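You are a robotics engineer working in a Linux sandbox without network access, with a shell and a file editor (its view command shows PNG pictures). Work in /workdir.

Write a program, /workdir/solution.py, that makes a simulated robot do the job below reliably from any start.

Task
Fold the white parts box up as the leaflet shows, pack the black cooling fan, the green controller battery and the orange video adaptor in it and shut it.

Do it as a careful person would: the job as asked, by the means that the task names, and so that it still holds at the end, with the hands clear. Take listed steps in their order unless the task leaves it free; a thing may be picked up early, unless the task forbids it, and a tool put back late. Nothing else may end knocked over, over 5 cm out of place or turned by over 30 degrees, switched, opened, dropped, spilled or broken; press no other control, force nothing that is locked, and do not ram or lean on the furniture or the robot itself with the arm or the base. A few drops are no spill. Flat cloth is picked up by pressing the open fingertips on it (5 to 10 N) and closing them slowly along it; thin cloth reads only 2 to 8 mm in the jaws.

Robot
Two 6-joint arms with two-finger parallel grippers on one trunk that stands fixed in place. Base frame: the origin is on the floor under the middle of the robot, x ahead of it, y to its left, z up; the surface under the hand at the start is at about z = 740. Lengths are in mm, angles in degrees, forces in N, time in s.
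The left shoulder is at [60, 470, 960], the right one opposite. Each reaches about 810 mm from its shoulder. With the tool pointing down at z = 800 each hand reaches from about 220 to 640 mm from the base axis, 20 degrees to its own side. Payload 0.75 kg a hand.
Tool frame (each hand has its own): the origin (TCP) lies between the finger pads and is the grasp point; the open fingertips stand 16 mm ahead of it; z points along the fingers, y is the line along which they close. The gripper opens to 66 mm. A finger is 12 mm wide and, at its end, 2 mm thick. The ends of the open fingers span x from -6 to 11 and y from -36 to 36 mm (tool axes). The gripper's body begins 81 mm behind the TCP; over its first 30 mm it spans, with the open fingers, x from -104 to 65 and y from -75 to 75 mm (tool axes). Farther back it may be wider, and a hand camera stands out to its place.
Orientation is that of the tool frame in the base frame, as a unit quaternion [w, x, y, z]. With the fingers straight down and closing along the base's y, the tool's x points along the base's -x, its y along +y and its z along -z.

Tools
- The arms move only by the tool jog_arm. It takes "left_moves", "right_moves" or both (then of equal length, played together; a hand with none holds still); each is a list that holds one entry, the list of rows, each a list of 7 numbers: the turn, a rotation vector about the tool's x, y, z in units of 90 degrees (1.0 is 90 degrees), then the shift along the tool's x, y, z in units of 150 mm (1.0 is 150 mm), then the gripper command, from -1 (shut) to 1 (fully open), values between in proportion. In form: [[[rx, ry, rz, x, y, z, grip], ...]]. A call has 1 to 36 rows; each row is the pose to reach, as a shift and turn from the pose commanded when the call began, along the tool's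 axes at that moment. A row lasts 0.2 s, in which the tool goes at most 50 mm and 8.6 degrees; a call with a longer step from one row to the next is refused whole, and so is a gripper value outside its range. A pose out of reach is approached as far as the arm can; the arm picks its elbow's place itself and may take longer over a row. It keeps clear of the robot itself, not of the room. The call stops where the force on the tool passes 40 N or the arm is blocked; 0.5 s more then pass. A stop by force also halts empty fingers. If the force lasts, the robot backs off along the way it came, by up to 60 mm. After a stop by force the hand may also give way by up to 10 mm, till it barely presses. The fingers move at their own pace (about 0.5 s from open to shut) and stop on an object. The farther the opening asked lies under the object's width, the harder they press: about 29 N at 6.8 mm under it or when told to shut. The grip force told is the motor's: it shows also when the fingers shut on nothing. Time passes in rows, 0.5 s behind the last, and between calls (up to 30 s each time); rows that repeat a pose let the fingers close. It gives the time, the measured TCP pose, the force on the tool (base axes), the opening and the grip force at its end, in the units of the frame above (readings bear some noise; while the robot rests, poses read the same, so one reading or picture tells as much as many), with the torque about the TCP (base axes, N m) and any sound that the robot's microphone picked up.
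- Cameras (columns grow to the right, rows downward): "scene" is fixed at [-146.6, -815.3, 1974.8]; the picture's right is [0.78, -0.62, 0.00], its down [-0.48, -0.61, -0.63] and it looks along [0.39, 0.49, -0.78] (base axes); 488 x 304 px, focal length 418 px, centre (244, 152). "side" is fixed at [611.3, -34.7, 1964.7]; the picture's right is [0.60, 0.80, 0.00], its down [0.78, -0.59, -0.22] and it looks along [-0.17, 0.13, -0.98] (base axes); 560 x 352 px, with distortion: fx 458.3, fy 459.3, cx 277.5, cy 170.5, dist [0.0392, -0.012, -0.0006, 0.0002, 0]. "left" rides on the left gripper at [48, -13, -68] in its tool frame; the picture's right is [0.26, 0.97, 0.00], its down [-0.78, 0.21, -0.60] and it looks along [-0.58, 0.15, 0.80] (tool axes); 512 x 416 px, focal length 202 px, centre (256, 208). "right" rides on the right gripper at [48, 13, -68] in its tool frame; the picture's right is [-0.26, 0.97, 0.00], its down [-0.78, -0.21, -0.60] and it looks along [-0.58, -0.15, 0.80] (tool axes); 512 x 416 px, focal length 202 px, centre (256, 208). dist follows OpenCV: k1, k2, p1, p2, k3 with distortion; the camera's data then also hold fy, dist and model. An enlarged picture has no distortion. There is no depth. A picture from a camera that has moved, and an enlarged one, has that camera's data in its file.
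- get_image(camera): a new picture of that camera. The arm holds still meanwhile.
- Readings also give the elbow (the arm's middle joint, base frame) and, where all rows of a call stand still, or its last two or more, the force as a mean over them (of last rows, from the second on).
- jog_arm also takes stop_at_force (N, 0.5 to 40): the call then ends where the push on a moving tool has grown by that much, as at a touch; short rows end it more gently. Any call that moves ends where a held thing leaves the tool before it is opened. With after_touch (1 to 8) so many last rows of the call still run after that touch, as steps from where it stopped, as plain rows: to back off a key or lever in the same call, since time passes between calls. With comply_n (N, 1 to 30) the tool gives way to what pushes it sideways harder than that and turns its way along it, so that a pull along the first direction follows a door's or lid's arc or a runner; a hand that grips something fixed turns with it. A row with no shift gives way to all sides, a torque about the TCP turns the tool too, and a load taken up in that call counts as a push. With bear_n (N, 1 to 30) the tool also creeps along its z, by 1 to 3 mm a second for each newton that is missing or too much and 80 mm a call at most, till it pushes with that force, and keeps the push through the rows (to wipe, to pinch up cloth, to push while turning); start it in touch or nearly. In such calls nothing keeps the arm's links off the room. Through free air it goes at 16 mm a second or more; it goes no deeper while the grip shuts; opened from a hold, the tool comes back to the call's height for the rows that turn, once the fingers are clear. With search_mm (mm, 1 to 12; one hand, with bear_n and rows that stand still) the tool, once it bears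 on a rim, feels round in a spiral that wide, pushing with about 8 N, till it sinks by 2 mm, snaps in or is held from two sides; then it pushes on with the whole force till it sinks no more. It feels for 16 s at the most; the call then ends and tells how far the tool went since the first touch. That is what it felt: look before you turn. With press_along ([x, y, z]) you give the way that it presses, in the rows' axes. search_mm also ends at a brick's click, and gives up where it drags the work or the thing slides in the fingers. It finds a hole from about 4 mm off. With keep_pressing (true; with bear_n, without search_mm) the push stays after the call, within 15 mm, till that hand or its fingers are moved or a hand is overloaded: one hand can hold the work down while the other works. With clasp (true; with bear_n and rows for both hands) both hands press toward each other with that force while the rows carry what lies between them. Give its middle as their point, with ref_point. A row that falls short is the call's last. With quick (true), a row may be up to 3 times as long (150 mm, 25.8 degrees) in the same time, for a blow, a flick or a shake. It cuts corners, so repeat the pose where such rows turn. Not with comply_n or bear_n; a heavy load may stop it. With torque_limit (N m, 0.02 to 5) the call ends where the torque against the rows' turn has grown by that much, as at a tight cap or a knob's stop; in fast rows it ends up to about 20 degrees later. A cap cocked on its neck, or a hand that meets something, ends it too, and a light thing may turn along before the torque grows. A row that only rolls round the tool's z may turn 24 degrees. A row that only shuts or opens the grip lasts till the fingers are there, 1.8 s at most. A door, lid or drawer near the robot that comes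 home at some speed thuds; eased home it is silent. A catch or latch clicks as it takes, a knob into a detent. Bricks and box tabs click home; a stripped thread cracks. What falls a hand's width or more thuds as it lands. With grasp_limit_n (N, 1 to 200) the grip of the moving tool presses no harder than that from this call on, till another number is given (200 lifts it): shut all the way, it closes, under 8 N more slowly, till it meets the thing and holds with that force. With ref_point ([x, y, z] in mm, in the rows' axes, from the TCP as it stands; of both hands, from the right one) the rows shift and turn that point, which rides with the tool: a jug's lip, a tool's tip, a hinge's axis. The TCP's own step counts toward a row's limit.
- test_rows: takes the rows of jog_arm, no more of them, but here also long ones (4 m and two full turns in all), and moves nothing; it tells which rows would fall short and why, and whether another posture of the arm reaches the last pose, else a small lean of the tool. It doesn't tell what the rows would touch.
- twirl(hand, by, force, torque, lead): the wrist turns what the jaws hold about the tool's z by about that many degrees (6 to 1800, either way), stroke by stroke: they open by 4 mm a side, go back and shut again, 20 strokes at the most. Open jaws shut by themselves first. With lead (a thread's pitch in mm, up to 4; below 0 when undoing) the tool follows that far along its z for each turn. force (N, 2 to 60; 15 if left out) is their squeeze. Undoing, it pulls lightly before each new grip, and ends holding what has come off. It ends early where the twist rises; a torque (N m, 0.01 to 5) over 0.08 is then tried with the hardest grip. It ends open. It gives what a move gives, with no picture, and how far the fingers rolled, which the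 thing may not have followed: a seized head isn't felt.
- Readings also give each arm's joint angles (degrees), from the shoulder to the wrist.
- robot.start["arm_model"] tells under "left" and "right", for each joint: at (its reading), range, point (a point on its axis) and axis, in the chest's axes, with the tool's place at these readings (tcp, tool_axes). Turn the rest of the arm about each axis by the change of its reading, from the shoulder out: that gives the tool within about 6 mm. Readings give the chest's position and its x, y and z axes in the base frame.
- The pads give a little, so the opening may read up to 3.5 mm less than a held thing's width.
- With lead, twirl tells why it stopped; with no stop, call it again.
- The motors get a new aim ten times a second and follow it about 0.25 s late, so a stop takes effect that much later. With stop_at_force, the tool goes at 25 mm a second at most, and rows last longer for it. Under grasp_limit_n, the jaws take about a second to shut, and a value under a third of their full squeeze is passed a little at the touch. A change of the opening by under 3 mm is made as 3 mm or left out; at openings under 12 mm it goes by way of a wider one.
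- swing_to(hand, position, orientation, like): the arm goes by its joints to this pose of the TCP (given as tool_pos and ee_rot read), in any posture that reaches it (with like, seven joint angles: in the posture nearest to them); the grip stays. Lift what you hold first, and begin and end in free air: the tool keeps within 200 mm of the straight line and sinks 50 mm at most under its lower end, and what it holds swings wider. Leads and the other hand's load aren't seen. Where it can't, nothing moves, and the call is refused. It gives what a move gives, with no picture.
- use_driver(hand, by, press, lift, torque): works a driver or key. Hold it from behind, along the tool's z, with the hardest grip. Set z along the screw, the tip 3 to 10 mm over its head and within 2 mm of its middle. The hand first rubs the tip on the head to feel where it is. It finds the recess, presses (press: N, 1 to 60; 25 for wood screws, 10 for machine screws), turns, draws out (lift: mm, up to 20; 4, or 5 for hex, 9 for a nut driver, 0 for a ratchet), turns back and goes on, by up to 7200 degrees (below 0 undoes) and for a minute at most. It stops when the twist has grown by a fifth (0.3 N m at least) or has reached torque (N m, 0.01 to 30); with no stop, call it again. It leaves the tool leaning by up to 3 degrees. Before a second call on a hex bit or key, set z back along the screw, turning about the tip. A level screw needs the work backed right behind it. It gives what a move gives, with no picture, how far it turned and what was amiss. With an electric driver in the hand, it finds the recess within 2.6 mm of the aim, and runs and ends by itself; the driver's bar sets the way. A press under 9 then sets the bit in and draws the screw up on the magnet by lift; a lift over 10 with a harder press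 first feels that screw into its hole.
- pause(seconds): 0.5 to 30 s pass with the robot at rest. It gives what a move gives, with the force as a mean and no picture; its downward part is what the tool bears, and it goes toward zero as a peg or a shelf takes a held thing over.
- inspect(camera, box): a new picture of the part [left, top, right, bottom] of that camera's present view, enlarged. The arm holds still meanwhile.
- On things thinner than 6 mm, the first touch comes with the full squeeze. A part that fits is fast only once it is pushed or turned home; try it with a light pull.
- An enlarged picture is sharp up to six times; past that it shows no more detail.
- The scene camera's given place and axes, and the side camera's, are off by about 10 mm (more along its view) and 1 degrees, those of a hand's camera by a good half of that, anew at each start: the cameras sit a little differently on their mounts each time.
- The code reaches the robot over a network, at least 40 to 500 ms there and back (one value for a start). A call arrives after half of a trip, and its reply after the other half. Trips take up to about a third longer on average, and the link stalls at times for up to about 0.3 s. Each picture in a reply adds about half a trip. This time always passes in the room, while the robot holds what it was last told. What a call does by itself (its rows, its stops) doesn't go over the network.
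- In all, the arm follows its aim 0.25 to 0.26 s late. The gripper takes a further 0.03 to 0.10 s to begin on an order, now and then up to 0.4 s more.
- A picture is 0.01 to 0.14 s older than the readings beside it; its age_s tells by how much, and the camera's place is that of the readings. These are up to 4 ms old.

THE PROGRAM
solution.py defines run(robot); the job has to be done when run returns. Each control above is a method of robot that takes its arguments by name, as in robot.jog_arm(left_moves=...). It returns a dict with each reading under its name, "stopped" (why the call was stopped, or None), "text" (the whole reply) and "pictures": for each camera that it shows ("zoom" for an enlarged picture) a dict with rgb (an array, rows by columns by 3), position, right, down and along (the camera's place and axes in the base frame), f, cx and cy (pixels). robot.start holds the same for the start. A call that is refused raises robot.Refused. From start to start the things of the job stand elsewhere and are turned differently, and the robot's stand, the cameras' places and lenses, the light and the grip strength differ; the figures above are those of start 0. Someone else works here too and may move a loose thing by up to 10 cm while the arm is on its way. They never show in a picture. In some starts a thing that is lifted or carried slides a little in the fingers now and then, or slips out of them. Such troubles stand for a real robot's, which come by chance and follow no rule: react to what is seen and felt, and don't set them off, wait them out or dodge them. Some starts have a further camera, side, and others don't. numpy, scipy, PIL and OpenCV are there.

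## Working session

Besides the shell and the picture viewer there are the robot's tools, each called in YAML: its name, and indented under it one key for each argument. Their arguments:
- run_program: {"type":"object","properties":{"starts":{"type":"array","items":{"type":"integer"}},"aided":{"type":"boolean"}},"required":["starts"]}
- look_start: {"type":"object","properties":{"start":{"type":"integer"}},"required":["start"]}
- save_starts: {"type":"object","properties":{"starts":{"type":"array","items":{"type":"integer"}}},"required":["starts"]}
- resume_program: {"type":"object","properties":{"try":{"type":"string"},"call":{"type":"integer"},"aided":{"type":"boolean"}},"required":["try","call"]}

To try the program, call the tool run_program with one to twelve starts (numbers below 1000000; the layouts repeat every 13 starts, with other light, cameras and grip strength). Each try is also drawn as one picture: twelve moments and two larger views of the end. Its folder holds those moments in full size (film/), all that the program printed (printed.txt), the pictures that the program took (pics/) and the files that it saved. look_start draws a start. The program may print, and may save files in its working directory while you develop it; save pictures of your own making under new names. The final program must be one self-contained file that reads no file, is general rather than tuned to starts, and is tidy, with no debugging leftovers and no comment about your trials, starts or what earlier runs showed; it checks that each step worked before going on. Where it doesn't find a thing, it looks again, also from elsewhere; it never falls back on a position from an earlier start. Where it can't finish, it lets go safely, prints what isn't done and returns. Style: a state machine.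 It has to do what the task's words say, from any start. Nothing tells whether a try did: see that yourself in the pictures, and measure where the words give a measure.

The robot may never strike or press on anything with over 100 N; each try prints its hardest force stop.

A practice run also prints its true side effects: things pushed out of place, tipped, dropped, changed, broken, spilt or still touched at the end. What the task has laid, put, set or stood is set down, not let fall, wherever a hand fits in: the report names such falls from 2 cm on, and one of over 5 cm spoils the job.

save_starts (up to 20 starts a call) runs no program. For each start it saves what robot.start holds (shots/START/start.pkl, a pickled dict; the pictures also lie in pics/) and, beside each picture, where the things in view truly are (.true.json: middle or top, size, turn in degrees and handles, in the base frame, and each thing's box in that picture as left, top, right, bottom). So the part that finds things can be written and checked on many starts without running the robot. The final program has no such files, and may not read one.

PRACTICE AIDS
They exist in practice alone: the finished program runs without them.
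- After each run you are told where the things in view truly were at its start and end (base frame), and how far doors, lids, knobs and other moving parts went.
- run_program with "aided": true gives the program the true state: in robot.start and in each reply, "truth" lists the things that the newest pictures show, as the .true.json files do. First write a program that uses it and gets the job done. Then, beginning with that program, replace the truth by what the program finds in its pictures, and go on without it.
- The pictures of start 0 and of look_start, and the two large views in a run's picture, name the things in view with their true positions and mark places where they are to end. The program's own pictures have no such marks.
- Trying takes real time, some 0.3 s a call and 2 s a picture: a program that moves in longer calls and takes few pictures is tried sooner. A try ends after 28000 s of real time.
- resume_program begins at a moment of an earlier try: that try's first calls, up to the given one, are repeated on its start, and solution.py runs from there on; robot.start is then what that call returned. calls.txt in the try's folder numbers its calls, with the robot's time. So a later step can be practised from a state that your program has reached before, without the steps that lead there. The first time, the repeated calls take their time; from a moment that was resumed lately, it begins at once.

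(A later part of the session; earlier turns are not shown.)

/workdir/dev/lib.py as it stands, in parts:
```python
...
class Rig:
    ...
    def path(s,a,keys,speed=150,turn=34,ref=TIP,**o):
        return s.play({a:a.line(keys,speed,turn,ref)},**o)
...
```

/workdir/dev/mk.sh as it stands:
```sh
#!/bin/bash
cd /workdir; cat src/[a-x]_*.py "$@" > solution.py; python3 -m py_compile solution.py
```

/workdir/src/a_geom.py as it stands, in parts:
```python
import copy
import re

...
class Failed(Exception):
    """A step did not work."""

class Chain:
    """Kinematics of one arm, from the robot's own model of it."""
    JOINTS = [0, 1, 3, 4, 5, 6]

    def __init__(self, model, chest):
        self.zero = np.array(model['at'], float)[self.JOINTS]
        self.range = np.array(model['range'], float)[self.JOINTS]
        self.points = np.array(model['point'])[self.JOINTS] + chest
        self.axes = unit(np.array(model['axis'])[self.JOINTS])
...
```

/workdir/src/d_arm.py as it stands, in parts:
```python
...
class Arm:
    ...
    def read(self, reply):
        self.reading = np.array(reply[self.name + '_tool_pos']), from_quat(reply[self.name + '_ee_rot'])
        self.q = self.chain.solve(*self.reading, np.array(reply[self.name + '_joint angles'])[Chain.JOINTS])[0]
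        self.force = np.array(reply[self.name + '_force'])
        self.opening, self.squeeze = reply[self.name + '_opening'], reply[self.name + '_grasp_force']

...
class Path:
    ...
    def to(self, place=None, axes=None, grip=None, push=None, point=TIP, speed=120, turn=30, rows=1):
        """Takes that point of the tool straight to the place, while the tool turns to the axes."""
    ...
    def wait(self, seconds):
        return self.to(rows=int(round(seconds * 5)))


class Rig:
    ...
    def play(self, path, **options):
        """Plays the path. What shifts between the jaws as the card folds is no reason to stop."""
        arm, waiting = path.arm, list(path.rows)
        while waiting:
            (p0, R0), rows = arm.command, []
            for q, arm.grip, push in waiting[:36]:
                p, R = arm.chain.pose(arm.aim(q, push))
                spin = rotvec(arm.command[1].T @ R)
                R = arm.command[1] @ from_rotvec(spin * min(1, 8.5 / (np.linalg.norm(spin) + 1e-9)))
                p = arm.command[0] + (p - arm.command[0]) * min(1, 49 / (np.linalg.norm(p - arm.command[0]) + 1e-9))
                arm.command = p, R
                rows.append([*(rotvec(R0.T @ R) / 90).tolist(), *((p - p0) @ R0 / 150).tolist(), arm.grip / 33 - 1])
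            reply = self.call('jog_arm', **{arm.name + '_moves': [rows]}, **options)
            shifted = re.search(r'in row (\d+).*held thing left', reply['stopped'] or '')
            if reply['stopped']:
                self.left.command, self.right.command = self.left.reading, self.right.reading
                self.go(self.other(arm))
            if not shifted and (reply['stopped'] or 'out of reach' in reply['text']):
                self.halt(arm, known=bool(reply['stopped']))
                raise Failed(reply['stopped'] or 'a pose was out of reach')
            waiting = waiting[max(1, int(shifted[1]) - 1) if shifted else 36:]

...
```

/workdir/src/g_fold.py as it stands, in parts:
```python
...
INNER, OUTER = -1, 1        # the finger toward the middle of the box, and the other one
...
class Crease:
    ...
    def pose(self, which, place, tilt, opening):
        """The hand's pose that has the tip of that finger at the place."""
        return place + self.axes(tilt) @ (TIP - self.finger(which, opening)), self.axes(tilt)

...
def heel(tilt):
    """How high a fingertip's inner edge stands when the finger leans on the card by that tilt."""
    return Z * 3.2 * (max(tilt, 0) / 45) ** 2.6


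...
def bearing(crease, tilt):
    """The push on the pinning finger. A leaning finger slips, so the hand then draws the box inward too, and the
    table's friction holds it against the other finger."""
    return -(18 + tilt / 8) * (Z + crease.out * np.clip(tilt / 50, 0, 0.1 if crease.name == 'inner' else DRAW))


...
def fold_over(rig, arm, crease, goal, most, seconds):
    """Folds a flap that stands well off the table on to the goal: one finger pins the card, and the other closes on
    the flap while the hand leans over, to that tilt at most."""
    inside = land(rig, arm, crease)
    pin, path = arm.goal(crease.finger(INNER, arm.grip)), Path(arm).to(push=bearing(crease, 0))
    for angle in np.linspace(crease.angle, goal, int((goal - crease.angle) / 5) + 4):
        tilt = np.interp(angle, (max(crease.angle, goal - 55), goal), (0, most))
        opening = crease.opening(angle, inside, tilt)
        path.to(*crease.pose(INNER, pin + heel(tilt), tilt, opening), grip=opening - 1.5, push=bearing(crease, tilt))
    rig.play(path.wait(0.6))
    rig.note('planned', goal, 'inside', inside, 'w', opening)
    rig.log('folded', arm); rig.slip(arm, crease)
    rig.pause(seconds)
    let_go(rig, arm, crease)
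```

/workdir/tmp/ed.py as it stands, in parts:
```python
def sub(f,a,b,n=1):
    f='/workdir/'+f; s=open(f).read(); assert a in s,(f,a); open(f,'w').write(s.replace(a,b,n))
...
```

```bash
cd /workdir; cat src/c_vision.py src/e_calib.py src/f_stage.py
```

```text
# ---------------------------------------------------------------- vision

class View:
    """A picture, with the place and the axes (right, down, along) of its camera."""

    def __init__(self, picture, place=None, axes=None):
        self.rgb, self.focal = picture['rgb'], picture['f']
        self.centre = vec(picture['cx'], picture['cy']) - 0.5
        told = np.column_stack([picture['right'], picture['down'], picture['along']])
        self.place = np.array(picture['position'], float) if place is None else place
        self.axes = orthonormal(told) if axes is None else axes
        grey = cv2.GaussianBlur(self.rgb.astype(np.float32).mean(2), (0, 0), 0.7)
        self.grey = grey / np.percentile(grey, 88)
        dark = cv2.morphologyEx(np.uint8(self.grey < 0.38), cv2.MORPH_OPEN, np.ones((7, 7), np.uint8))
        self.usable = cv2.erode(1 - dark, np.ones((7, 7), np.uint8), borderValue=0)

    def project(self, points):
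        seen = (points - self.place) @ self.axes
        return seen[..., :2] / np.maximum(seen[..., 2:], 1.0) * self.focal + self.centre

    def ray_to(self, pixels, height):
        """Where the rays through these pixels reach that height."""
        rays = np.concatenate([(pixels - self.centre) / self.focal, np.ones_like(pixels[..., :1])], -1) @ self.axes.T
        return self.place + rays * (height - self.place[2]) / np.minimum(rays[..., 2:], -1e-3)

    def sample(self, image, pixels, order=1):
        return map_coordinates(image, [pixels[..., 1], pixels[..., 0]], order=order)

    def normals(self, points, tangents, darker):
        """The edges' pixels, and their normals in the picture, toward the darker side."""
        pixels = self.project(points)
        normals = unit(self.project(points + tangents * 0.3) - pixels + 1e-9)[:, ::-1] * (1, -1)
        side = ((self.project(points + darker * 0.3) - pixels) * normals).sum(1)
        return pixels, normals * np.where(side < 0, -1, 1)[:, None]

    def steps(self, pixels, normals, certain, reach, masked=True, least=0.02):
        """How far along its normal the picture's edge lies from each pixel (nan if there is none)."""
        offsets = np.arange(-reach - 0.75, reach + 0.76, 0.25)
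        line = pixels[:, None] + normals[:, None] * offsets[:, None]
        grey = self.sample(self.grey, line)
        drop = grey[:, :-4] - grey[:, 4:]
        drop = np.where(certain[:, None], drop, np.abs(drop))
        if masked:
            drop *= self.sample(self.usable, line[:, 2:-2], 0)
        before, here, after = drop[:, :-2], drop[:, 1:-1], drop[:, 2:]
        peaks = (here >= before) & (here > after) & (here > least)
        score = peaks * np.minimum(here, 4 * least) * np.exp(-(offsets[3:-3] / reach) ** 2)
        best = score.argmax(1)
        return np.where(score.max(1) > 0, offsets[3:-3][best], np.nan)

    def leverage(self, points, normals):
        """By how many pixels along its normal each point moves for a millimetre in the room."""
        seen = (points - self.place) @ self.axes
        depth = np.maximum(seen[:, 2:], 1.0)
        return np.c_[normals, -(normals * seen[:, :2] / depth).sum(1)] * self.focal / depth @ self.axes.T

    def move(self, shift, turn):
        self.place, self.axes = self.place + shift, from_rotvec(turn) @ self.axes


def twist_columns(points, leverage, pivot):
    """Pixels moved for a shift (mm) and for a turn about the pivot (degrees)."""
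    return np.c_[leverage, np.radians(np.cross(points - pivot, leverage))]


def robust_step(J, offsets, reach, prior, moved):
    """One Gauss-Newton step that ignores stray edges and keeps the total near zero by the prior's information."""
    found = ~np.isnan(offsets)
    J, offsets, step = J[found], offsets[found], np.zeros(len(moved))
    noise = max(0.7, reach / 3)
    for _ in range(4):
        weight = 1 / (noise ** 2 + (offsets - J @ step) ** 2) ** 2 * noise ** 2
        information = J.T @ (J * weight[:, None])
        step = np.linalg.solve(information + prior, J.T @ (weight * offsets) - prior @ moved)
    return step, information


def search_box(view, box, shift, turn, step, count=1):
    """The best places for the box within that shift and turn of where it is thought to be."""
    scale = view.focal / np.linalg.norm(box.middle - view.place)
    slope = np.dstack([cv2.Sobel(view.grey, cv2.CV_32F, *d, scale=1 / 8) for d in ((1, 0), (0, 1))])
    slope *= view.usable[..., None] / (np.linalg.norm(slope, axis=2, keepdims=True) + 0.03)
    slope = np.pad(cv2.GaussianBlur(slope, (0, 0), max(1.0, 0.6 * step * scale)), ((1, 1), (1, 1), (0, 0)))
    steps, turns = np.arange(-(shift // step), shift // step + 1) * step, step / 3
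    shifts = np.stack(np.meshgrid(steps, steps, [0.0]), -1).reshape(-1, 3)
    found = []
    for yaw in box.yaw + np.arange(-(turn // turns), turn // turns + 1) * turns:
        points, tangents, darker, certain, _ = box.placed(*box.middle[:2], yaw).edges(view.place)
        use = np.flatnonzero(certain)[::1 + int(step // 4)]
        normals = view.normals(points[use], tangents[use], darker[use])[1]
        pixels = np.clip(view.project(points[use] + shifts[:, None]) + 1.5, 0, vec(*slope.shape[1::-1]) - 1)
        score = -np.einsum('spk,pk->s', slope[pixels[..., 1].astype(int), pixels[..., 0].astype(int)], normals)
        found.append((score.max(), *(box.middle + shifts[score.argmax()])[:2], yaw))
    return [box.placed(*place) for _, *place in sorted(found, reverse=True)[:count]]


def measure_edges(view, box, reach):
    """The box's edges in the picture: points, leverage, distance to the true edge, and panels."""
    points, tangents, darker, certain, names = box.edges(view.place)
    pixels, normals = view.normals(points, tangents, darker)
    use = view.sample(view.usable, pixels, 0) > 0
    offsets = view.steps(pixels[use], normals[use], certain[use], reach)
    return points[use], view.leverage(points[use], normals[use]), offsets, names[use]


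def fit_camera(view, box, reaches):
    """Moves the view's camera till the box fits its picture. Gives the number of edge points that fit,
    their share, and the information that they hold."""
    prior, moved = np.diag(1 / vec(40, 40, 40, 8, 8, 8) ** 2), np.zeros(6)
    for reach in reaches:
        points, leverage, offsets, _ = measure_edges(view, box, reach)
        step, information = robust_step(-twist_columns(points, leverage, view.place), offsets, reach, prior, moved)
        view.move(step[:3], step[3:])
        moved += step
    fitting = np.sum(np.abs(offsets) < 0.8)
    return fitting, fitting / max(len(offsets), 1), information


def finger_outline(opening):
    """The outline of the fingertips as the hand's camera sees it, in the tool's axes."""
    rows = []
    for side in (-1, 1):
        inside = vec(0, side * (opening / 2 + 2), 6)
        for start, way, lengths in (((7.0, 0.3, 16), (0.213, 0.414, -1), np.arange(2, 30, 1.5)),
                                    ((-3.2, 0, 16), (-0.324, 0.081, -1), np.arange(2, 30, 1.5)),
                                    ((-3.2, 0, 16), (1, 0, 0), np.linspace(1.5, 8.7, 6))):
            for length in lengths:
                point = (np.add(start, np.multiply(way, length)) + Y * opening / 2) * (1, side, 1)
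                rows.append([*point, *np.multiply(way, (1, side, 1)), *(inside - point)])
    return np.hsplit(np.array(rows), 3)


def fit_mount(shots, place, axes):
    """Where a hand's camera sits on the tool, from pictures of the fingers, and the share of their outline that
    fits. shots: (picture, opening)."""
    prior, fits = np.diag(1 / vec(9, 6, 9, 0.4, 0.4, 0.4) ** 2), []
    for depth in (0, -12, 12):
        views = [(View(picture, place + depth * axes[:, 2], axes), finger_outline(w)) for picture, w in shots]
        moved = np.r_[depth * axes[:, 2], 0, 0, 0]
        for reach in (16, 16, 12, 8, 5, 3, 2, 2):
            rows, offsets = [], []
            for view, (points, tangents, darker) in views:
                pixels, normals = view.normals(points, tangents, darker)
                offsets.append(view.steps(pixels, normals, np.ones(len(points), bool), reach, False, 0.1))
                rows.append(-twist_columns(points, view.leverage(points, normals), view.place))
            step = robust_step(np.vstack(rows), np.concatenate(offsets), reach, prior, moved)[0]
            moved += step
            for view, _ in views:
                view.move(step[:3], step[3:])
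        fits.append((view.place, view.axes, np.mean(np.abs(np.concatenate(offsets)) < 0.8)))
    return max(fits, key=lambda fit: fit[2])


# ---------------------------------------------------------------- calibration on the flat blank

ERROR_SPREAD = np.r_[np.full(6, 4.0), np.full(3, 6.0), np.full(3, 0.7), np.full(3, 1.5), np.full(3, 0.4)]
VIEWS_PER_ARM = 10


def find_blank(rig):
    """The flat blank as the scene camera shows it, and that camera's picture."""
    picture = rig.picture('scene')
    view = View(picture)
    box = search_box(view, search_box(view, Box(440, 120, 0), 360, 180, 15)[0], 15, 6, 4)[0]
    count, share, _ = fit_camera(view, box, (3, 2, 2))
    if count < 250 or share < 0.75:
        raise Failed('the flat box does not show in the scene camera')
    return box, picture


def calibrate_mount(rig, arm):
    """Learns the camera's place on the hand; tells whether the fingers showed clearly enough for it."""
    shots = []
    for grip in (OPEN / 2, OPEN):
        rig.play(Path(arm).to(grip=grip).wait(0.6))
        shots.append((rig.picture(arm.name), arm.opening))
    place, axes, share = fit_mount(shots, *arm.mount)
    if share > 0.75:
        arm.mount = place, axes
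    return share > 0.75


def survey_postures(rig, arm, usable, random):
    """Postures, as unlike each other as may be, from which the hand's camera sees much of the blank."""
    view, box, found = copy.copy(usable), rig.box, []
    points = box.edges(box.at(0, 0, 1000))[0]
    for _ in range(4000):
        axes = frame(vec(*random.uniform(-0.9, 0.9, 2), -1), rot(Z, random.uniform(0, 360)) @ X)
        along = axes @ arm.mount[1][:, 2]
        if along[2] > -0.6:
            continue
        view.axes = axes @ arm.mount[1]
        view.place = box.at(*random.uniform(-170, 170, 2) + (0, 65)) + along / along[2] * random.uniform(170, 320)
        seen = np.mean(view.sample(view.usable, view.project(points), 0))
        tool = view.place - axes @ arm.mount[0]
        if seen < 0.55 or np.linalg.norm(tool - 175 * axes[:, 2] - arm.true.points[1]) > 600:
            continue
        q = arm.posture(tool + axes @ TIP, axes)
        if q is not None and q[4] > 12 and abs(q[3]) < 100 and arm.true.margin(q) > 6 and rig.clearance(arm, q) > 45:
            backdrop = view.ray_to(view.project(finger_outline(OPEN)[0] @ axes.T + tool), TABLE)
            found.append((seen - along[2] + np.mean((backdrop[:, 0] > 260) & (backdrop[:, 1] < TABLE_END)), q))
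        if len(found) >= 70:
            break
    chosen = [max(found, key=lambda entry: entry[0])[1]] if found else []
    while len(chosen) < min(len(found), VIEWS_PER_ARM + 4):
        chosen.append(max((q for _, q in found), key=lambda q: min(
            np.linalg.norm((q - other) * (1, 1.5, 1, 0.7, 1, 0.3)) for other in chosen)))
    return chosen


def sight_blank(view, box, roughly):
    """The camera's pose in the blank's axes and its weight in the fit, or None if the blank is not recognised."""
    fits = []
    for guess in search_box(view, box, *((110, 14, 10, 4) if roughly else (30, 4, 6, 2))):
        trial = copy.copy(view)
        trial.place, trial.axes = box.at(*guess.local(view.place)), box.axes @ guess.axes.T @ view.axes
        fits.append((*fit_camera(trial, box, (12, 12, 9, 7, 5, 3, 2, 2)), trial))
    count, share, information, view = max(fits, key=lambda fit: fit[0])
    if count < 120 or share < 0.75:
        return None
    turn = np.kron(np.eye(2), box.axes)
    spread = np.linalg.inv(turn.T @ information @ turn + 1e-6 * np.eye(6)) + np.diag(vec(.3, .3, .3, .08, .08, .08) ** 2)
    return box.local(view.place), box.axes.T @ view.axes, np.linalg.cholesky(np.linalg.inv(spread)).T


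def fit_arms(rig, rough):
    """Finds both arms' errors and the blank's place from all sightings; gives each sighting's misfit."""
    def misfits(x):
        box, rows = Box(*x[:3]), []
        for arm, error in zip(rig.arms, x[3:].reshape(2, -1)):
            chain = arm.chain.corrected(error)
            for q, place, axes, weight in arm.sightings:
                here, axes_here = arm.camera(q, chain)
                rows.append(weight @ np.r_[box.local(here) - place, rotvec(box.axes.T @ axes_here @ axes.T)])
        return np.array(rows)

    expected = np.r_[rough.middle[:2], rough.yaw, np.zeros(36)]
    spread = np.r_[30, 30, 2, ERROR_SPREAD, ERROR_SPREAD]

    def residuals(x):
        rows = misfits(x)
        return np.r_[(rows / (1 + (rows ** 2).mean(1, keepdims=True) / 9) ** 0.25).ravel(), (x - expected) / spread]

    start = np.r_[rig.box.middle[:2], rig.box.yaw, rig.left.error, rig.right.error]
    x = least_squares(residuals, start, x_scale=spread, method='lm', max_nfev=240, ftol=1e-3).x
    rig.box = Box(*x[:3])
    for arm, error in zip(rig.arms, x[3:].reshape(2, -1)):
        arm.error, arm.true = error, arm.chain.corrected(error)
    return np.sqrt((misfits(x) ** 2).mean(1))


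def calibrate(rig):
    """Learns where the hands truly are, by looking at the flat blank from many sides."""
    for arm in reversed(rig.arms):
        rig.park(arm)
    rough, scene = find_blank(rig)
    rig.box, random = rough, np.random.default_rng(0)
    for arm in reversed(rig.arms):
        arm.sightings, mounted = [], False
        for q in survey_postures(rig, arm, rig.view(arm), random):
            rig.travel(arm, q)
            mounted = mounted or calibrate_mount(rig, arm)
            sighting = sight_blank(rig.view(arm), rig.box, len(arm.sightings) < 4)
            if sighting:
                arm.sightings.append((arm.q, *sighting))
                if len(arm.sightings) in (1, 2, 4, 6):
                    fit_arms(rig, rough)
            if len(arm.sightings) == VIEWS_PER_ARM:
                break
        if len(arm.sightings) < 6 or not mounted:
            raise Failed(f'the {arm.name} camera has too few views of the box')
        if arm is rig.right:
            rig.park(arm)
    misfit = fit_arms(rig, rough)
    rig.note('misfit', misfit, rig.left.error, rig.right.error)
    if np.median(misfit) > 2.5:
        raise Failed('the views of the box do not agree')



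# ---------------------------------------------------------------- bringing the box within reach

def feasible(rig, arm, places, poses):
    """For each place (x, y, yaw) of the box: whether the arm can go through these poses, given in the box's axes."""
    turns = Rotation.from_euler('z', places[:, 2:], degrees=True).as_matrix()
    middles = np.c_[places[:, :2], np.full(len(places), TABLE)]
    live, last = np.arange(len(places)), None
    for tip, axes in poses:
        if not len(live):
            break
        tips, R = middles[live] + turns[live] @ tip, turns[live] @ axes
        tools, spheres = tips - R @ TIP, hand_spheres(arm.side, 40)[10:]
        q = arm.true.estimate(tools, R)
        good = (arm.true.margin(q) > 5) & (q[:, 4] > 14) & (np.abs(q[:, 5]) < 162) & (tips[:, 1] < TABLE_END - 30)
        good &= rig.room_gap(arm, tools[:, None] + spheres[:, :3] @ R.transpose(0, 2, 1), spheres[:, 3]) > 6
        if last is not None:
            good &= np.abs(q - last).max(1) < 100
        live, last = live[good], q[good]
    return np.isin(np.arange(len(places)), live)


def free_for_box(rig, places):
    """For each place of the box: whether it lies clear of the stand, the leaflet and the things on the table."""
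    hull = cv2.convexHull(np.float32(rig.box.placed(0, 0, 0).spheres()[:, :2]))[:, 0]
    turns = Rotation.from_euler('z', places[:, 2:], degrees=True).as_matrix()[:, :2, :2]
    corners = places[:, None, :2] + hull @ turns.transpose(0, 2, 1)
    now = (rig.box.middle[:2] + hull @ rig.box.axes[:2, :2].T)[:, 0]
    good = (corners[..., 0].min(1) >= min(STAND_FRONT + 10, now.min() - 1)) & (places[:, 1] < TABLE_END - 80)
    good &= corners[..., 0].max(1) <= max(rig.far_limit - 10, now.max() + 1)
    normals = unit(np.roll(hull, -1, axis=0) - hull)[:, ::-1] * (1, -1)
    for item in rig.loose_items():
        spots = np.einsum('pi,pij->pj', item.middle[:2] - places[:, :2], turns)
        good &= (spots @ normals.T - (hull * normals).sum(1)).max(1) > 45
    return good


def grips(box):
    """The ways to take hold of the box to slide it: the hand's pose in the box's axes, and whether it pinches a wall."""
    flat, found = box.placed(0, 0, 0).frames(), []
    for name, u in (('side+', 111), ('side-', -111)):
        if 65 < box.angle[name] < 115:
            R, t = flat[name]
            found += [(R @ (u, v, CARD / 2) + t - Z * TABLE, frame(-Z, X * hand), True) for v in (0, -35, 35) for hand in (1, -1)]
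    return found or [(vec(0, v, CARD), frame(-Z, Y * hand), False) for v in (40, -40) for hand in (1, -1)]


def slide_box(rig, arm, grip, place):
    tip, axes, pinched = grip
    start, end = rig.box, rig.box.placed(*place)
    hover = start.at(*tip) + Z * (45 if pinched else 25)
    rig.reach(arm, hover, start.axes @ axes)
    path = Path(arm).to(grip=30 if pinched else OPEN).to(start.at(*tip), speed=80)
    rig.play(path.to(grip=0, rows=2).wait(0.4).by(Z * 2) if pinched else path.to(push=-14 * Z), grasp_limit_n=200)
    path = Path(arm).to(end.at(*tip) + Z * 2 * pinched, end.axes @ axes, speed=70, turn=15).wait(0.2)
    path.to(end.at(*tip), grip=30 if pinched else OPEN, push=np.zeros(3), rows=3).wait(0.4).by(Z * 50)
    rig.play(path)
    rig.box = end


def stage(rig, arm, ways, later=()):
    """Slides the box, if need be, to where the arm can do one of the ways (lists of poses), and as many of the later
    jobs as may be. Gives the index of that way."""
    for _ in range(4):
        here = vec(*rig.box.middle[:2], rig.box.yaw)
        fits = [feasible(rig, arm, here[None], poses)[0] for poses in ways]
        if any(fits):
            return fits.index(True)
        holds = [grip for grip in grips(rig.box) if feasible(rig, arm, here[None], [grip[:2]])[0]]
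        if not holds:
            raise Failed(f'the {arm.name} arm cannot reach the box')
        turns = np.arange(-40, 41, 8) if holds[0][2] else [0]
        steps = np.arange(-300, 301, 15)
        moves = np.stack(np.meshgrid(steps, steps, turns), -1).reshape(-1, 3)
        moves = moves[free_for_box(rig, here + moves)]
        slack = [(0, 0, 0), (12, 0, 2), (-12, 0, -2), (0, 12, -2), (0, -12, 2)]

        def roomy(job):
            return np.any([np.all([feasible(rig, arm, here + moves + s, poses) for s in slack], 0) for poses in job], 0)

        moves = moves[roomy(ways)]
        score = 150 * np.cumprod([roomy(job) for job in later], 0).sum(0) - np.linalg.norm(moves * (1, 1, 3), axis=1)
        for move in moves[np.argsort(-score)[:50]]:
            way = here + move * np.linspace(0, 1, 6)[:, None]
            usable = [grip for grip in holds if feasible(rig, arm, way, [grip[:2]]).all()]
            if usable:
                slide_box(rig, arm, usable[0], here + move)
                rig.locate(arm)
                break
        else:
            raise Failed('there is no place for the box where it can be worked on')
    raise Failed('the box does not slide as it should')
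```

```bash
cd /workdir; cat src/h_ears.py src/i_front.py src/x_dev.py dev/f9.py tmp/l.sh tmp/ed.py; tmp/l.sh | tail -40
```

```text
# ---------------------------------------------------------------- the ears

def finger_corners(side, heights):
    """The corners of one finger's cross-sections, from its tip, in the tool's axes."""
    return np.array([(x, side * y, -s) for s in heights
                     for x in (-5.2 - 0.324 * s, 5 + 0.213 * s) for y in (FLARE * s, 2 + 0.414 * s)])


def ear_steps(box, name, hand, goal):
    """The hand's poses and openings that sweep an ear in with one finger while the other pins the card. The hand
    leans at first, so that the fingertip pushes, low and far from the crease."""
    side, (u, v), box = PANELS[name][0], np.sign(PANELS[name][1]), box.placed(*box.middle[:2], box.yaw)
    pin, leaning, steps = box.at(30 * u, 101 * v, CARD), box.angle[side], []
    corners = finger_corners(hand, (0, 18, 36))
    for angle in np.linspace(box.angle[name], goal, int((goal - box.angle[name]) / 7) + 2):
        box.angle[name], box.angle[side] = angle, np.interp(angle, (0, 40), (leaning, 88))
        R, t = box.frames()[name]
        outward, lean = unit(R[:, 2] * (-1, -1, 0)), np.interp(angle, (30, 110), (20, 0))
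        along = 73.2 + np.interp(angle, (0, 60, 135), (38, 30, 33))
        face = tip = (R @ (92 * u, along * v, 0) + t) * (1, 1, 0) + Z * (pin[2] + 3)
        for _ in range(3):
            across = unit(tip - pin)
            axes = rot(across, -lean * u * v) @ frame(across * across[2] - Z, across * hand)
            sunk = ((face + corners @ axes.T - t) @ R[:, 2]).max()
            tip = face + outward * sunk / -(outward @ R[:, 2])
        opening = min(np.linalg.norm(tip - pin), OPEN)
        steps.append((pin + across * opening / 2 + Z * 5 * sin(lean), axes, opening))
    return steps


def ear_poses(box, name, hand):
    """The poses that folding this ear takes, in the box's axes."""
    steps = ear_steps(box.placed(0, 0, 0), name, hand, 140)
    return [(tip + Z * (lift - TABLE), axes) for tip, axes, _ in (steps[0], steps[-1]) for lift in (60, 0)]


def tuck_ear(rig, arm, name, hand, goal, seconds):
    (tip, axes, opening), *steps = ear_steps(rig.box, name, hand, goal)
    aside = tip + axes[:, 1] * hand * 8
    path = Path(arm).to(aside + Z * 55, axes, grip=OPEN).to(aside + Z * 8, speed=70).to(tip + Z * 5, grip=opening + 2, rows=2)
    path.to(tip, speed=25).to(push=-17 * Z)
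    for tip, axes, opening in steps:
        path.to(tip, axes, grip=opening)
    rig.play(path.wait(0.4))
    rig.log('swept', arm)
    rig.pause(seconds)
    rig.log('held', arm)
    path = Path(arm)
    for tip, axes, opening in reversed(steps[len(steps) * 2 // 5:-1]):
        path.to(tip, axes, grip=opening)
    rig.play(path.by(Z * 60, push=np.zeros(3)))
    rig.log('released', arm)


# ---------------------------------------------------------------- rolling the inner wall in

def on_inner(top, inner, off=0.0):
    """The point (outward, height) at which the inner wall is pressed, with the front wall upright."""
    headings = np.cumsum((90, top, inner))
    ways = np.c_[cos(headings), sin(headings)]
    return (0, CARD / 2) + vec(LENGTHS['front'], LENGTHS['top'], 31) @ ways + ways[2, ::-1] * (1, -1) * (CARD / 2 + off)


def roll_steps(box, hand, leans):
    """The steps that roll the inner wall in. The outer finger pushes the front wall upright and holds it; the inner
    one takes the inner wall down behind the ears."""
    crease, front = Crease(box, 'front', hand, leans[0]), box.angle['front']

    def wall(angle):
        return vec(cos(angle), sin(angle)) * 38 + vec(sin(angle), 1 - cos(angle)) * CARD / 2

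    points = [wall(front) + (18, 45), wall(front) + (18, 0)] + [wall(angle) for angle in np.linspace(front, 94, 4)]
    steps = [(*crease.pose(OUTER, crease.at(*point), -42, OPEN), OPEN, -1.5 * min(index // 2, 3) * crease.out)
             for index, point in enumerate(points)]
    plan = [(on_inner(5, 75, 10), -42)] + [(on_inner(top, inner), tilt) for top, inner, tilt in (
        (8, 80, -32), (14, 92, -20), (20, 104, -12), (28, 114, -6), (40, 120, -2), (55, 116, 0), (68, 112, 0))]
    for point, tilt in plan:
        crease.lean = np.interp(point[1], (20, 70), leans[::-1])
        opening = (CARD / 2 - point[0]) / cos(tilt) - 1
        steps.append((*crease.pose(INNER, crease.at(*point), tilt, opening), opening, -3 * crease.out))
    return steps


def bear(rig, arm, force):
    """Presses down till the motors read about that force."""
    rig.go(arm, push=-force * Z)
    for _ in range(3):
        if abs(force - arm.force[2]) < 3:
            break
        arm.trim = arm.trim - arm.give(arm.goal_q)[:, 2] * np.clip(0.7 * (force - arm.force[2]), -8, 8)
        rig.go(arm)


def hold_down(rig, arm, tip, axes):
    rig.reach(arm, tip + Z * 70, axes)
    rig.play(Path(arm).to(tip + Z * 6, grip=0, speed=80).to(tip, speed=25))
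    bear(rig, arm, 18)


def let_up(rig, arm):
    rig.play(Path(arm).to(push=np.zeros(3)).by(Z * 70))


def follow(rig, arm, steps, **options):
    """Comes down by the first two steps, and goes through the others."""
    (above, axes, opening, _), (beside, *_), *steps = steps
    rig.reach(arm, above, axes)
    rig.play(Path(arm).to(grip=opening).to(beside, speed=80))
    path = Path(arm)
    for tip, axes, opening, push in steps:
        path.to(tip, axes, grip=opening, push=push, rows=2)
    rig.play(path, **options)


def open_and_lift(rig, arm, opening):
    rig.play(Path(arm).to(grip=opening, push=np.zeros(3), rows=4).wait(0.2).by(Z * 60), grasp_limit_n=200)

import pickle, time, os
np.set_printoptions(precision=1, suppress=True, linewidth=250)
TRUE={'side+':'right side','side-':'left side','front ear+':'right front ear','front ear-':'left front ear','back ear+':'right back ear','back ear-':'left back ear','front':'front wall','top':'wall top','inner':'inner wall','back':'back wall','lid':'lid','wing+':'right lid wing','wing-':'left lid wing','flap':'lid flap'}
_call=Rig.call
def _dev_call(rig, tool, **k):
    r=_call(rig, tool, **k)
    if not hasattr(rig,'truth'): rig.truth={}; rig.fresh=set(); rig.calls=0
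    rig.calls+=1; rig.reply={k:r.get(k) for k in('left_torque','right_torque')}; rig.t=r.get('time_s',getattr(rig,'t',0)); rig.fresh=set()
    for t in r.get('truth',[]):
        n=t['name'].replace('white parts box ',''); rig.truth[n]=t; rig.fresh.add(n)
    for l in r['text'].split('\n'):
        if 'sound' in l or 'heard' in l or 'click' in l or 'thud' in l or 'short' in l or 'stopped in' in l: _write('   !! '+l[:120]+f" F{rig.left.force} {rig.right.force}")
    return r
Rig.call=_dev_call
def _write(m): open('log.txt','a').write(m+'\n')
def _note(rig,*a): _write(f"{getattr(rig,'t',0):.0f}s "+' '.join(f'{x:.1f}' if isinstance(x,float) else str(x) for x in a))
Rig.note=_note
def _log(rig,tag,arm=None):
    b=rig.truth.get('white parts box',{}); ang={k:round(rig.truth[v]['now']) for k,v in TRUE.items() if v in rig.fresh and abs(rig.truth[v]['now'])>1.5}
    last=getattr(rig,'shown',{}); ch={k:v for k,v in ang.items() if abs(last.get(k,0)-v)>1}; rig.shown={**last,**ch}
    m=f"#{rig.calls} {tag}: {[int(v) for v in b.get('centre',[0,0,0])]} {b.get('yaw',0):.0f}"+(f" t{b['tilt']}" if b.get('tilt') else '')+' '+' '.join(f'{k}={v}' for k,v in ch.items())
    if arm: m+=f" | {arm.name[0]} e{arm.at()-arm.goal()} F{np.round(arm.force).astype(int)} w{arm.opening} g{arm.squeeze}"
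    if arm and np.any(rig.other(arm).push): o=rig.other(arm); m+=f" || e{o.at()-o.goal()} F{np.round(o.force).astype(int)}"
    rig.note(m)
Rig.log=_log
def save_state(rig,name):
    rig.robot,robot=None,rig.robot; pickle.dump(_plain(rig),open(name+'.pkl','wb')); rig.robot=robot; rig.note('saved',name,'after call',rig.calls)
def _plain(o):
    if isinstance(o,(Rig,Arm,Chain,Box)) or type(o).__name__ in ('Item',): return ('obj',type(o).__name__,{k:_plain(v) for k,v in o.__dict__.items() if k not in('arms','scene','play')})
    return o
def _rich(o):
    if isinstance(o,tuple) and len(o)==3 and isinstance(o[0],str) and o[0]=='obj':
        n=object.__new__(globals()[o[1]]); n.__dict__.update({k:_rich(v) for k,v in o[2].items()}); return n
    return o
def load_state(robot,path):
    rig=_rich(pickle.load(open(path,'rb'))); rig.robot=robot; rig.arms=rig.left,rig.right; return rig
def true_box(rig):
    t=rig.truth['white parts box']; v=vec(*t['centre'][:2],t['yaw'])
    if not hasattr(rig,'shift'): rig.shift=vec(*rig.box.middle[:2],rig.box.yaw)-v; rig.shift[2]=wrap(rig.shift[2])
    b=rig.box.placed(*(v+rig.shift))
    for k,n in TRUE.items():
        if n in rig.truth: b.angle[k]=rig.truth[n]['now']
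    return b
def record(rig,arm):
    v=rig.view(arm); n=len([f for f in os.listdir('.') if f.startswith('view')])
    b=true_box(rig); pickle.dump(dict(rgb=v.rgb,f=v.focal,cx=v.centre[0]+.5,cy=v.centre[1]+.5,position=v.place,right=v.axes[:,0],down=v.axes[:,1],along=v.axes[:,2],box=(*b.middle[:2],b.yaw),angle=b.angle),open(f'view{n:02d}.pkl','wb'))
    return v
def _locate(rig,arm,*a,**k):
    record(rig,arm); rig.picture('scene'); rig.box=true_box(rig)
if not hasattr(Rig,'locate'): Rig.locate=_locate
if not hasattr(Rig,'loose_items'): Rig.loose_items=lambda rig:[]
def guarded(f):
    def run(robot):
        try: f(robot)
        except Failed as e: print('FAILED',e)
    return run
def zoom(rig,arm,point,r=28):
    v=View(rig.robot.start['pictures'].get(arm.name) or rig.picture(arm.name),*arm.mount) if False else None
    s=(point-arm.mount[0])@arm.mount[1]; c=s[:2]/s[2]*202+(256,208)
    rig.call('inspect',camera=arm.name,box=[int(c[0]-r),int(c[1]-r),int(c[0]+r),int(c[1]+r)])
class _Thing:
    def __init__(s,t): s.middle=vec(*t['centre']); s.yaw=t['yaw']
def _items(rig): return [_Thing(t) for n,t in rig.truth.items() if n in('black cooling fan','green controller battery','orange video adaptor')]
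if not hasattr(Rig,'items_seen'): Rig.loose_items=_items
def cached_rig(robot):
    rig=Rig(robot); key='_'.join(f'{v:.0f}' for v in robot.start['left_tool_pos']+robot.start['right_tool_pos']); f=f'/workdir/cal/{key}.pkl'
    rig.picture('scene')
    if os.path.exists(f):
        d=pickle.load(open(f,'rb')); rig.box=Box(*d['box']); rig.shift=d['shift']
        for arm in rig.arms: arm.error,arm.mount=d[arm.name]; arm.true=arm.chain.corrected(arm.error)
        for arm in reversed(rig.arms): rig.park(arm)
    else:
        calibrate(rig); rig.picture('scene'); true_box(rig)
        pickle.dump(dict(box=(*rig.box.middle[:2],rig.box.yaw),shift=rig.shift,**{a.name:(a.error,a.mount) for a in rig.arms}),open(f,'wb'))
    rig.note('shift',rig.shift); rig.picture('scene'); rig.box=true_box(rig); return rig
def stepwise(rig,n=3,shots=None):
    def slow(p,**k):
        rows=p.rows
        for i in range(0,len(rows),n):
            p.rows=rows[i:i+n]; Rig.play(rig,p,**k); rig.log('   step',p.arm)
            if shots and shots(): rig.picture(p.arm.name)
    rig.play=slow
def normal(rig): rig.__dict__.pop('play',None)
def fold_flap(rig,L,name,later,target,goal,most=42,hold=8):
    for attempt in range(6):
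        hand=(1,-1)[stage(rig,L,[flap_poses(name,h) for h in(1,-1)],[[flap_poses(n,h) for h in(1,-1)] for n in later])]
        c=Crease(rig.box,name,hand); rig.reach(L,c.at(10,95),c.axes(0)); rig.locate(L); c=Crease(rig.box,name,hand)
        rig.log(f'--- {name} {hand} at {c.angle:.0f}')
        if c.angle>target: return
        if c.angle<9: scoop(rig,L,c,11,1)
        elif c.angle<27: scoop(rig,L,c,8,4)
        else: fold_over(rig,L,c,goal,most,hold); target-=3
        rig.picture('scene'); rig.box=true_box(rig)
def do_ears(rig,L,goals):
    names=['back ear+','front ear+','front ear-','back ear-']
    for i,name in enumerate(names):
        hand=(1,-1)[stage(rig,L,[ear_poses(rig.box,name,h) for h in(1,-1)],[[ear_poses(rig.box,n,h) for h in(1,-1)] for n in names[i+1:]])]
        tip,axes,w=ear_steps(rig.box,name,hand,140)[0]; rig.reach(L,tip+Z*80,axes); rig.locate(L); rig.log(f'--- {name} {hand}')
        tuck_ear(rig,L,name,hand,goals[i],5); rig.locate(L)
def _slip(rig,arm,c):
    n=Crease(true_box(rig),c.name,c.hand); a=arm.at(c.finger(INNER,arm.opening)); rig.note('      A inside',-(a-n.origin)@n.out,'z',a[2]-TABLE,'tilt',np.degrees(np.arcsin(arm.axes[:,2]@n.out)))
Rig.slip=_slip
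def move_to(rig,L,x,y,yaw=None,pick=None):
    here=vec(*rig.box.middle[:2],rig.box.yaw); end=vec(x,y,rig.box.yaw if yaw is None else yaw)
    way=here+(end-here)*np.linspace(0,1,6)[:,None]
    g=[g for g in grips(rig.box) if feasible(rig,L,way[1:],[g[:2]]).all() and (pick is None or g[0][0]*pick>0)][0]
    slide_box(rig,L,g,end); rig.locate(L); rig.log('slid')
def show(rig,tag): rig.picture('scene'); rig.shown={}; rig.log(tag)
def here(rig): return vec(*rig.box.middle[:2],rig.box.yaw)[None]
def pick_way(rig,arm,f,leans=(0,12,-12,24,-24)):
    flat=rig.box.placed(0,0,0)
    ok=[(h,l) for l in leans for h in(1,-1) if feasible(rig,arm,here(rig),[(s[0]-Z*TABLE,s[1]) for s in f(flat,h,l)]).all()]
    rig.note(f.__name__,arm.name,ok)
    if not ok: raise Failed('no way')
    return ok[0]
def sync(rig):
    for a in rig.arms: a.trim=np.zeros(6); rig.halt(a,False)
@guarded
def run(robot):
    rig=load_state(robot,'/workdir/runs/040_start1/ears.pkl'); L,R=rig.arms; sync(rig); rig.locate(L)
    fold_flap(rig,L,'inner',['front'],72,135,42,4); save_state(rig,'inner')
    if rig.box.angle['inner']<50: return
    fold_flap(rig,L,'front',[],45,93,34,4); save_state(rig,'front')
    if rig.box.angle['front']<35: return
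    move_to(rig,L,380,220,0,1); move_to(rig,L,350,75,10,-1)
    hold_down(rig,L,rig.box.at(0,170,CARD),frame(-Z,Y)); rig.log('held',L); show(rig,'ready')
    steps=roll_steps(rig.box,-1,(-12,-12)); rig.reach(R,*steps[0][:2]); rig.locate(R); save_state(rig,'ready')
    steps=roll_steps(rig.box,-1,(-12,-12))
    stepwise(rig,4); follow(rig,R,steps,grasp_limit_n=12); rig.play(Path(R).to(grip=0).wait(0.6)); save_state(rig,'pinched')
    stepwise(rig,1)
    rig.play(Path(R).to(push=-25*Z,rows=5))
    normal(rig); open_and_lift(rig,R,55)
    rig.log('L',L); let_up(rig,L); rig.log('L',L); rig.locate(R); show(rig,'end'); save_state(rig,'rolled')
#!/bin/bash
# l.sh [grep pattern] : logs of the newest run (all its starts)
cd /workdir; n=${N:-$(ls runs | tail -1 | cut -d_ -f1)}; for d in runs/${n}_start${S:-*}; do echo "== $d"; grep -E -- "${1:-.}" $d/log.txt | tail -${T:-200} | sed -e 's/  */ /g; s/\[ /[/g' | cut -c1-${W:-260}; tail -3 $d/printed.txt | cut -c1-300; done
def sub(f,a,b,n=1):
    f='/workdir/'+f; s=open(f).read(); assert a in s,(f,a); open(f,'w').write(s.replace(a,b,n))
def between(f,a,b,new):
    f='/workdir/'+f; s=open(f).read(); i=s.index(a); j=s.index(b,i) if b else len(s); open(f,'w').write(s[:i]+new+s[j:])
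== runs/060_start1
691s #339 --- inner -1 at 1: [428, 278, 742] -24 
698s level -1.2 -1.1 gap 0.1
700s #344 drawn: [429, 279, 742] -24 | l e[1. 3.3 -0.2] F[-6 8 11] w47.3 g3.6
700s A inside 6.2 z 1.6 tilt -3.6
706s #345 closed: [429, 279, 742] -24 | l e[0.8 2.7 -0.1] F[-5 6 18] w45.7 g8.9
711s planned [50.9 41.6 44.2] inside 4.0
711s A inside -0.2 z 3.9 tilt 42.5
711s #346 cranked: [429, 281, 742] -25 top=6 inner=42 | l e[-2.8 -0.3 -1.5] F[2 -6 17] w40.3 g8.5
715s #347 released: [428, 283, 742] -25 inner=18 | l e[1.3 -0.4 0.9] F[1 -1 -6] w66.1 g0.0
716s #351 --- inner -1 at 17: [428, 283, 742] -25 
720s #353 nudged: [430, 288, 742] -25 | l e[-2.6 2.3 -3.2] F[1 -1 -2] w43.6 g0.0
720s A inside 2.9 z 2.7 tilt -0.2
727s #355 closed: [430, 288, 742] -25 | l e[-1.4 1.4 -1.5] F[4 -5 22] w43.0 g7.9
735s planned [63. 42. 41.8] inside 4.4
735s A inside -0.3 z 3.7 tilt 43.0
735s #356 cranked: [430, 290, 742] -25 inner=56 | l e[-1.8 0.4 -2.5] F[-3 -1 15] w38.9 g8.5
739s #357 released: [429, 291, 742] -25 inner=29 | l e[0.2 -0.2 1.3] F[0 0 -7] w66.1 g0.1
740s #361 --- inner -1 at 28: [429, 291, 742] -25 
744s #363 nudged: [431, 294, 742] -25 | l e[-0.9 0.6 -0.4] F[3 -4 -2] w40.7 g0.6
744s A inside 4.3 z 5.4 tilt -0.0
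 !! stopped in row 22 (left hand): the force on the tool passed its limit at 40 N (the readings are from after the stop); th F[-2.4 5.4 12.2] [-0.5 -0.1 0.4]
 !! stopped in row 1 (left hand): the held thing left the tool; the commanded pose is now the measured one F[-1.6 0.4 1.4] [-1.4 -0.4 -1.3]
FAILED stopped in row 22 (left hand): the force on the tool passed its limit at 40 N (the readings are from after the stop); the commanded pose is now the measured one
```

```bash
cd /workdir; cat > tmp/e.py <<'EOF'
exec(open('/workdir/tmp/ed.py').read())
sub('src/a_geom.py','''class Chain:''','''class Stopped(Failed):
    """The robot ended a move because it met too much force."""


class Chain:''')
sub('src/d_arm.py','''raise Failed(reply['stopped'] or 'a pose was out of reach')''','''raise Stopped(reply['stopped']) if reply['stopped'] else Failed('a pose was out of reach')''')
sub('src/g_fold.py','''        path.to(*crease.pose(INNER, pin + heel(tilt), tilt, opening), grip=opening - 1.5, push=bearing(crease, tilt))
    rig.play(path.wait(0.6))
''','''        ease = np.interp(angle, (70, 110), (1, 0.35)) if crease.name == 'inner' else 1
        path.to(*crease.pose(INNER, pin + heel(tilt), tilt, opening), grip=opening - 1.5, push=bearing(crease, tilt) * ease)
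    with contextlib.suppress(Stopped):
        rig.play(path.wait(0.6), grasp_limit_n=20)
''')
sub('src/a_geom.py','import copy\n','import contextlib\nimport copy\n')
EOF
python3 tmp/e.py; dev/mk.sh dev/f9.py; cat runs/060_start1/calls.txt | tail -8 | cut -c1-200
```

```text
360 740.5 s get_image
361 740.8 s get_image
362 742.8 s jog_arm
363 744.4 s jog_arm
364 746.0 s jog_arm
365 751.0 s jog_arm
366 752.6 s jog_arm
367 754.1 s jog_arm
```

resume_program:
  try: "040_start1"
  call: 332
  aided: true

```text
start 1: the program ran to its end; ended at 897 s after 109 calls; force stops 0; side effects: none; picture: runs/061_start1/film.png
truly, at the start (base frame, mm): white parts box middle [445.0, 85.0, 741.0], turned 8.0 degrees; black cooling fan middle [330.0, -191.0, 748.0], turned -58.0 degrees; white parts box inside top [445.0, 86.0, 743.0], turned 8.0 degrees; green controller battery middle [455.0, -177.0, 748.0], turned 96.0 degrees; orange video adaptor middle [597.0, -122.0, 748.0], turned -104.0 degrees; white parts box left side middle [337.0, 69.0, 741.0], turned to 0.0 degrees (shut 90.0, open 0.0); white parts box left back ear middle [323.0, 167.0, 741.0], turned to 0.0 degrees (shut 90.0, open 0.0); white parts box left front ear middle [351.0, -32.0, 741.0], turned to -0.0 degrees (shut 90.0, open 0.0); white parts box back wall middle [431.0, 183.0, 741.0], turned to -0.0 degrees (shut 90.0, open 0.0); white parts box front wall middle [459.0, -14.0, 741.0], turned to -0.0 degrees (shut 90.0, open 0.0); white parts box wall top middle [463.0, -39.0, 741.0], turned to -0.0 degrees (shut 90.0, open 0.0); white parts box left lid wing middle [319.0, 265.0, 741.0], turned to 0.0 degrees (shut 90.0, open 0.0); white parts box inner wall middle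 [466.0, -65.0, 741.0], turned to 0.0 degrees (shut 90.0, open 0.0); white parts box lid middle [418.0, 276.0, 741.0], turned to 0.0 degrees (shut 90.0, open 0.0); white parts box right side middle [553.0, 100.0, 741.0], turned to 0.0 degrees (shut 90.0, open 0.0); white parts box right back ear middle [539.0, 198.0, 741.0], turned to 0.0 degrees (shut 90.0, open 0.0)
truly, at the end (base frame, mm): white parts box middle [451.0, 325.0, 742.0], turned -27.0 degrees; black cooling fan middle [330.0, -191.0, 748.0], turned -58.0 degrees; white parts box inside top [452.0, 327.0, 743.0], turned -27.0 degrees; green controller battery middle [455.0, -177.0, 748.0], turned 96.0 degrees; orange video adaptor middle [597.0, -122.0, 748.0], turned -104.0 degrees; white parts box inner wall middle [390.0, 204.0, 763.0], turned to 68.4 degrees (shut 90.0, open 0.0); white parts box wall top middle [395.0, 213.0, 742.0], turned to 1.2 degrees (shut 90.0, open 0.0); white parts box front wall middle [407.0, 237.0, 742.0], turned to 0.1 degrees (shut 90.0, open 0.0); white parts box left front ear middle [355.0, 280.0, 770.0], turned to 67.8 degrees (shut 90.0, open 0.0); white parts box right front ear middle [473.0, 220.0, 770.0], turned to 67.5 degrees (shut 90.0, open 0.0); white parts box left side middle [369.0, 367.0, 764.0], turned to 76.0 degrees (shut 90.0, open 0.0); white parts box right side middle [534.0, 284.0, 763.0], turned to 75.7 degrees (shut 90.0, open 0.0); white parts box left back ear middle [426.0, 427.0, 769.0], turned to 75.8 degrees (shut 90.0, open 0.0); white parts box right back ear middle [551.0, 368.0, 769.0], turned to 67.0 degrees (shut 90.0, open 0.0); white parts box back wall middle [496.0, 414.0, 742.0], turned to -0.0 degrees (shut 90.0, open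 0.0); white parts box lid middle [538.0, 498.0, 742.0], turned to 0.0 degrees (shut 90.0, open 0.0)
truly, parts that move: white parts box left side turns from 90 (shut) to 0 (open) degrees: 0 at the start, 0 to 76.1 on the way, 76 at the end; white parts box left back ear turns from 90 (shut) to 0 (open) degrees: 0 at the start, 0 to 76.5 on the way, 75.8 at the end; white parts box left front ear turns from 90 (shut) to 0 (open) degrees: -0 at the start, -0 to 68.5 on the way, 67.8 at the end; white parts box back wall turns from 90 (shut) to 0 (open) degrees: -0 at the start, -0.6 to 0.1 on the way, -0 at the end; white parts box front wall turns from 90 (shut) to 0 (open) degrees: -0 at the start, -0.3 to 0.3 on the way, 0.1 at the end; white parts box wall top turns from 90 (shut) to 0 (open) degrees: -0 at the start, -0.5 to 9.1 on the way, 1.2 at the end; white parts box left lid wing turns from 90 (shut) to 0 (open) degrees: 0 at the start, 0 to 0.3 on the way, 0.3 at the end; white parts box inner wall turns from 90 (shut) to 0 (open) degrees: 0 at the start, 0 to 118.2 on the way, 68.4 at the end
```

```bash
cd /workdir; tmp/l.sh | tail -42
```

```text
738s #357 released: [430, 289, 742] -25 inner=30 | l e[0.8 0.3 1.5] F[2 -1 -6] w66.1 g0.0
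740s #361 --- inner -1 at 29: [430, 289, 742] -25 
744s #363 nudged: [431, 292, 742] -25 | l e[-1.2 0.2 -1.3] F[6 -8 -4] w40.1 g0.3
744s A inside 4.0 z 4.5 tilt -0.0
752s planned 135 inside 3.5 w 2.9
752s #365 folded: [434, 296, 742] -26 inner=80 | l e[-4.7 -7. 11.9] F[-14 6 29] w26.3 g16.5
752s A inside -0.7 z 9.3 tilt 43.2
760s #367 released: [434, 298, 742] -26 inner=46 | l e[-1.5 -0.8 -0.2] F[0 -2 -6] w65.7 g0.1
762s #371 --- inner -1 at 46: [434, 298, 742] -26 
766s #373 nudged: [435, 301, 742] -26 | l e[-1.3 0.3 -2.3] F[6 -7 -5] w31.9 g0.1
766s A inside 4.0 z 3.6 tilt -0.1
774s planned 135 inside 3.5 w 2.9
774s #375 folded: [435, 302, 742] -26 top=9 inner=117 | l e[-2. 0.8 -1.3] F[-8 1 8] w3.6 g4.9
774s A inside 3.3 z 3.9 tilt 42.4
782s #377 released: [434, 305, 742] -26 inner=68 | l e[-0. 0.8 0.1] F[1 0 -6] w66.1 g0.2
784s #381 --- inner -1 at 69: [434, 305, 742] -26 
784s saved inner after call 381
786s #384 --- front -1 at 0: [434, 305, 742] -26 
792s level -1.2 -1.1 gap 0.0
798s #389 closed: [434, 304, 742] -26 top=3 inner=83 | l e[3.7 8.8 -0.1] F[-2 4 24] w46.1 g8.9
803s #390 released: [437, 310, 742] -26 inner=68 | l e[-1. -0.8 -0.1] F[0 0 -7] w65.7 g0.0
805s #394 --- front -1 at 0: [437, 310, 742] -26 
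812s level -1.4 -1.1 gap 0.0
817s #399 closed: [436, 306, 742] -26 inner=83 | l e[2.4 6.6 -0.3] F[0 3 24] w46.3 g9.5
822s #400 released: [439, 312, 742] -26 inner=68 | l e[-1.1 0.4 0.4] F[0 -1 -6] w65.9 g0.0
824s #404 --- front -1 at 0: [439, 312, 742] -26 
830s level -1.4 -1.2 gap 0.1
836s #409 closed: [439, 308, 742] -26 inner=83 | l e[2.3 6.4 -0. ] F[-2 5 27] w46.6 g8.7
841s #410 released: [441, 313, 742] -26 inner=68 | l e[-0.5 -1.6 0.3] F[0 0 -5] w65.9 g0.1
842s #414 --- front -1 at 0: [441, 313, 742] -26 
849s level -1.3 -1.2 gap 0.2
855s #419 closed: [441, 309, 742] -27 inner=83 | l e[2.3 6.7 -0.1] F[-1 3 24] w45.9 g8.5
860s #420 released: [446, 317, 742] -27 inner=68 | l e[0.1 -0.5 -0.2] F[0 0 -7] w66.1 g0.1
861s #424 --- front -1 at 0: [446, 317, 742] -27 
868s level -1.2 -1.2 gap 0.1
874s #429 closed: [446, 316, 742] -27 inner=84 | l e[3.5 8.1 -0.2] F[-1 2 24] w46.1 g8.7
878s #430 released: [448, 320, 742] -27 inner=68 | l e[1.3 -0.7 -0.2] F[0 0 -7] w66.1 g0.2
880s #434 --- front -1 at 0: [448, 320, 742] -27 
886s level -1.3 -1.3 gap 0.0
893s #439 closed: [448, 320, 742] -27 inner=83 | l e[3.9 8.6 -0.2] F[-5 7 26] w45.4 g8.7
897s #440 released: [451, 325, 742] -27 inner=68 | l e[-1.8 -1. 1. ] F[1 0 -6] w65.5 g0.0
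897s saved front after call 441
```

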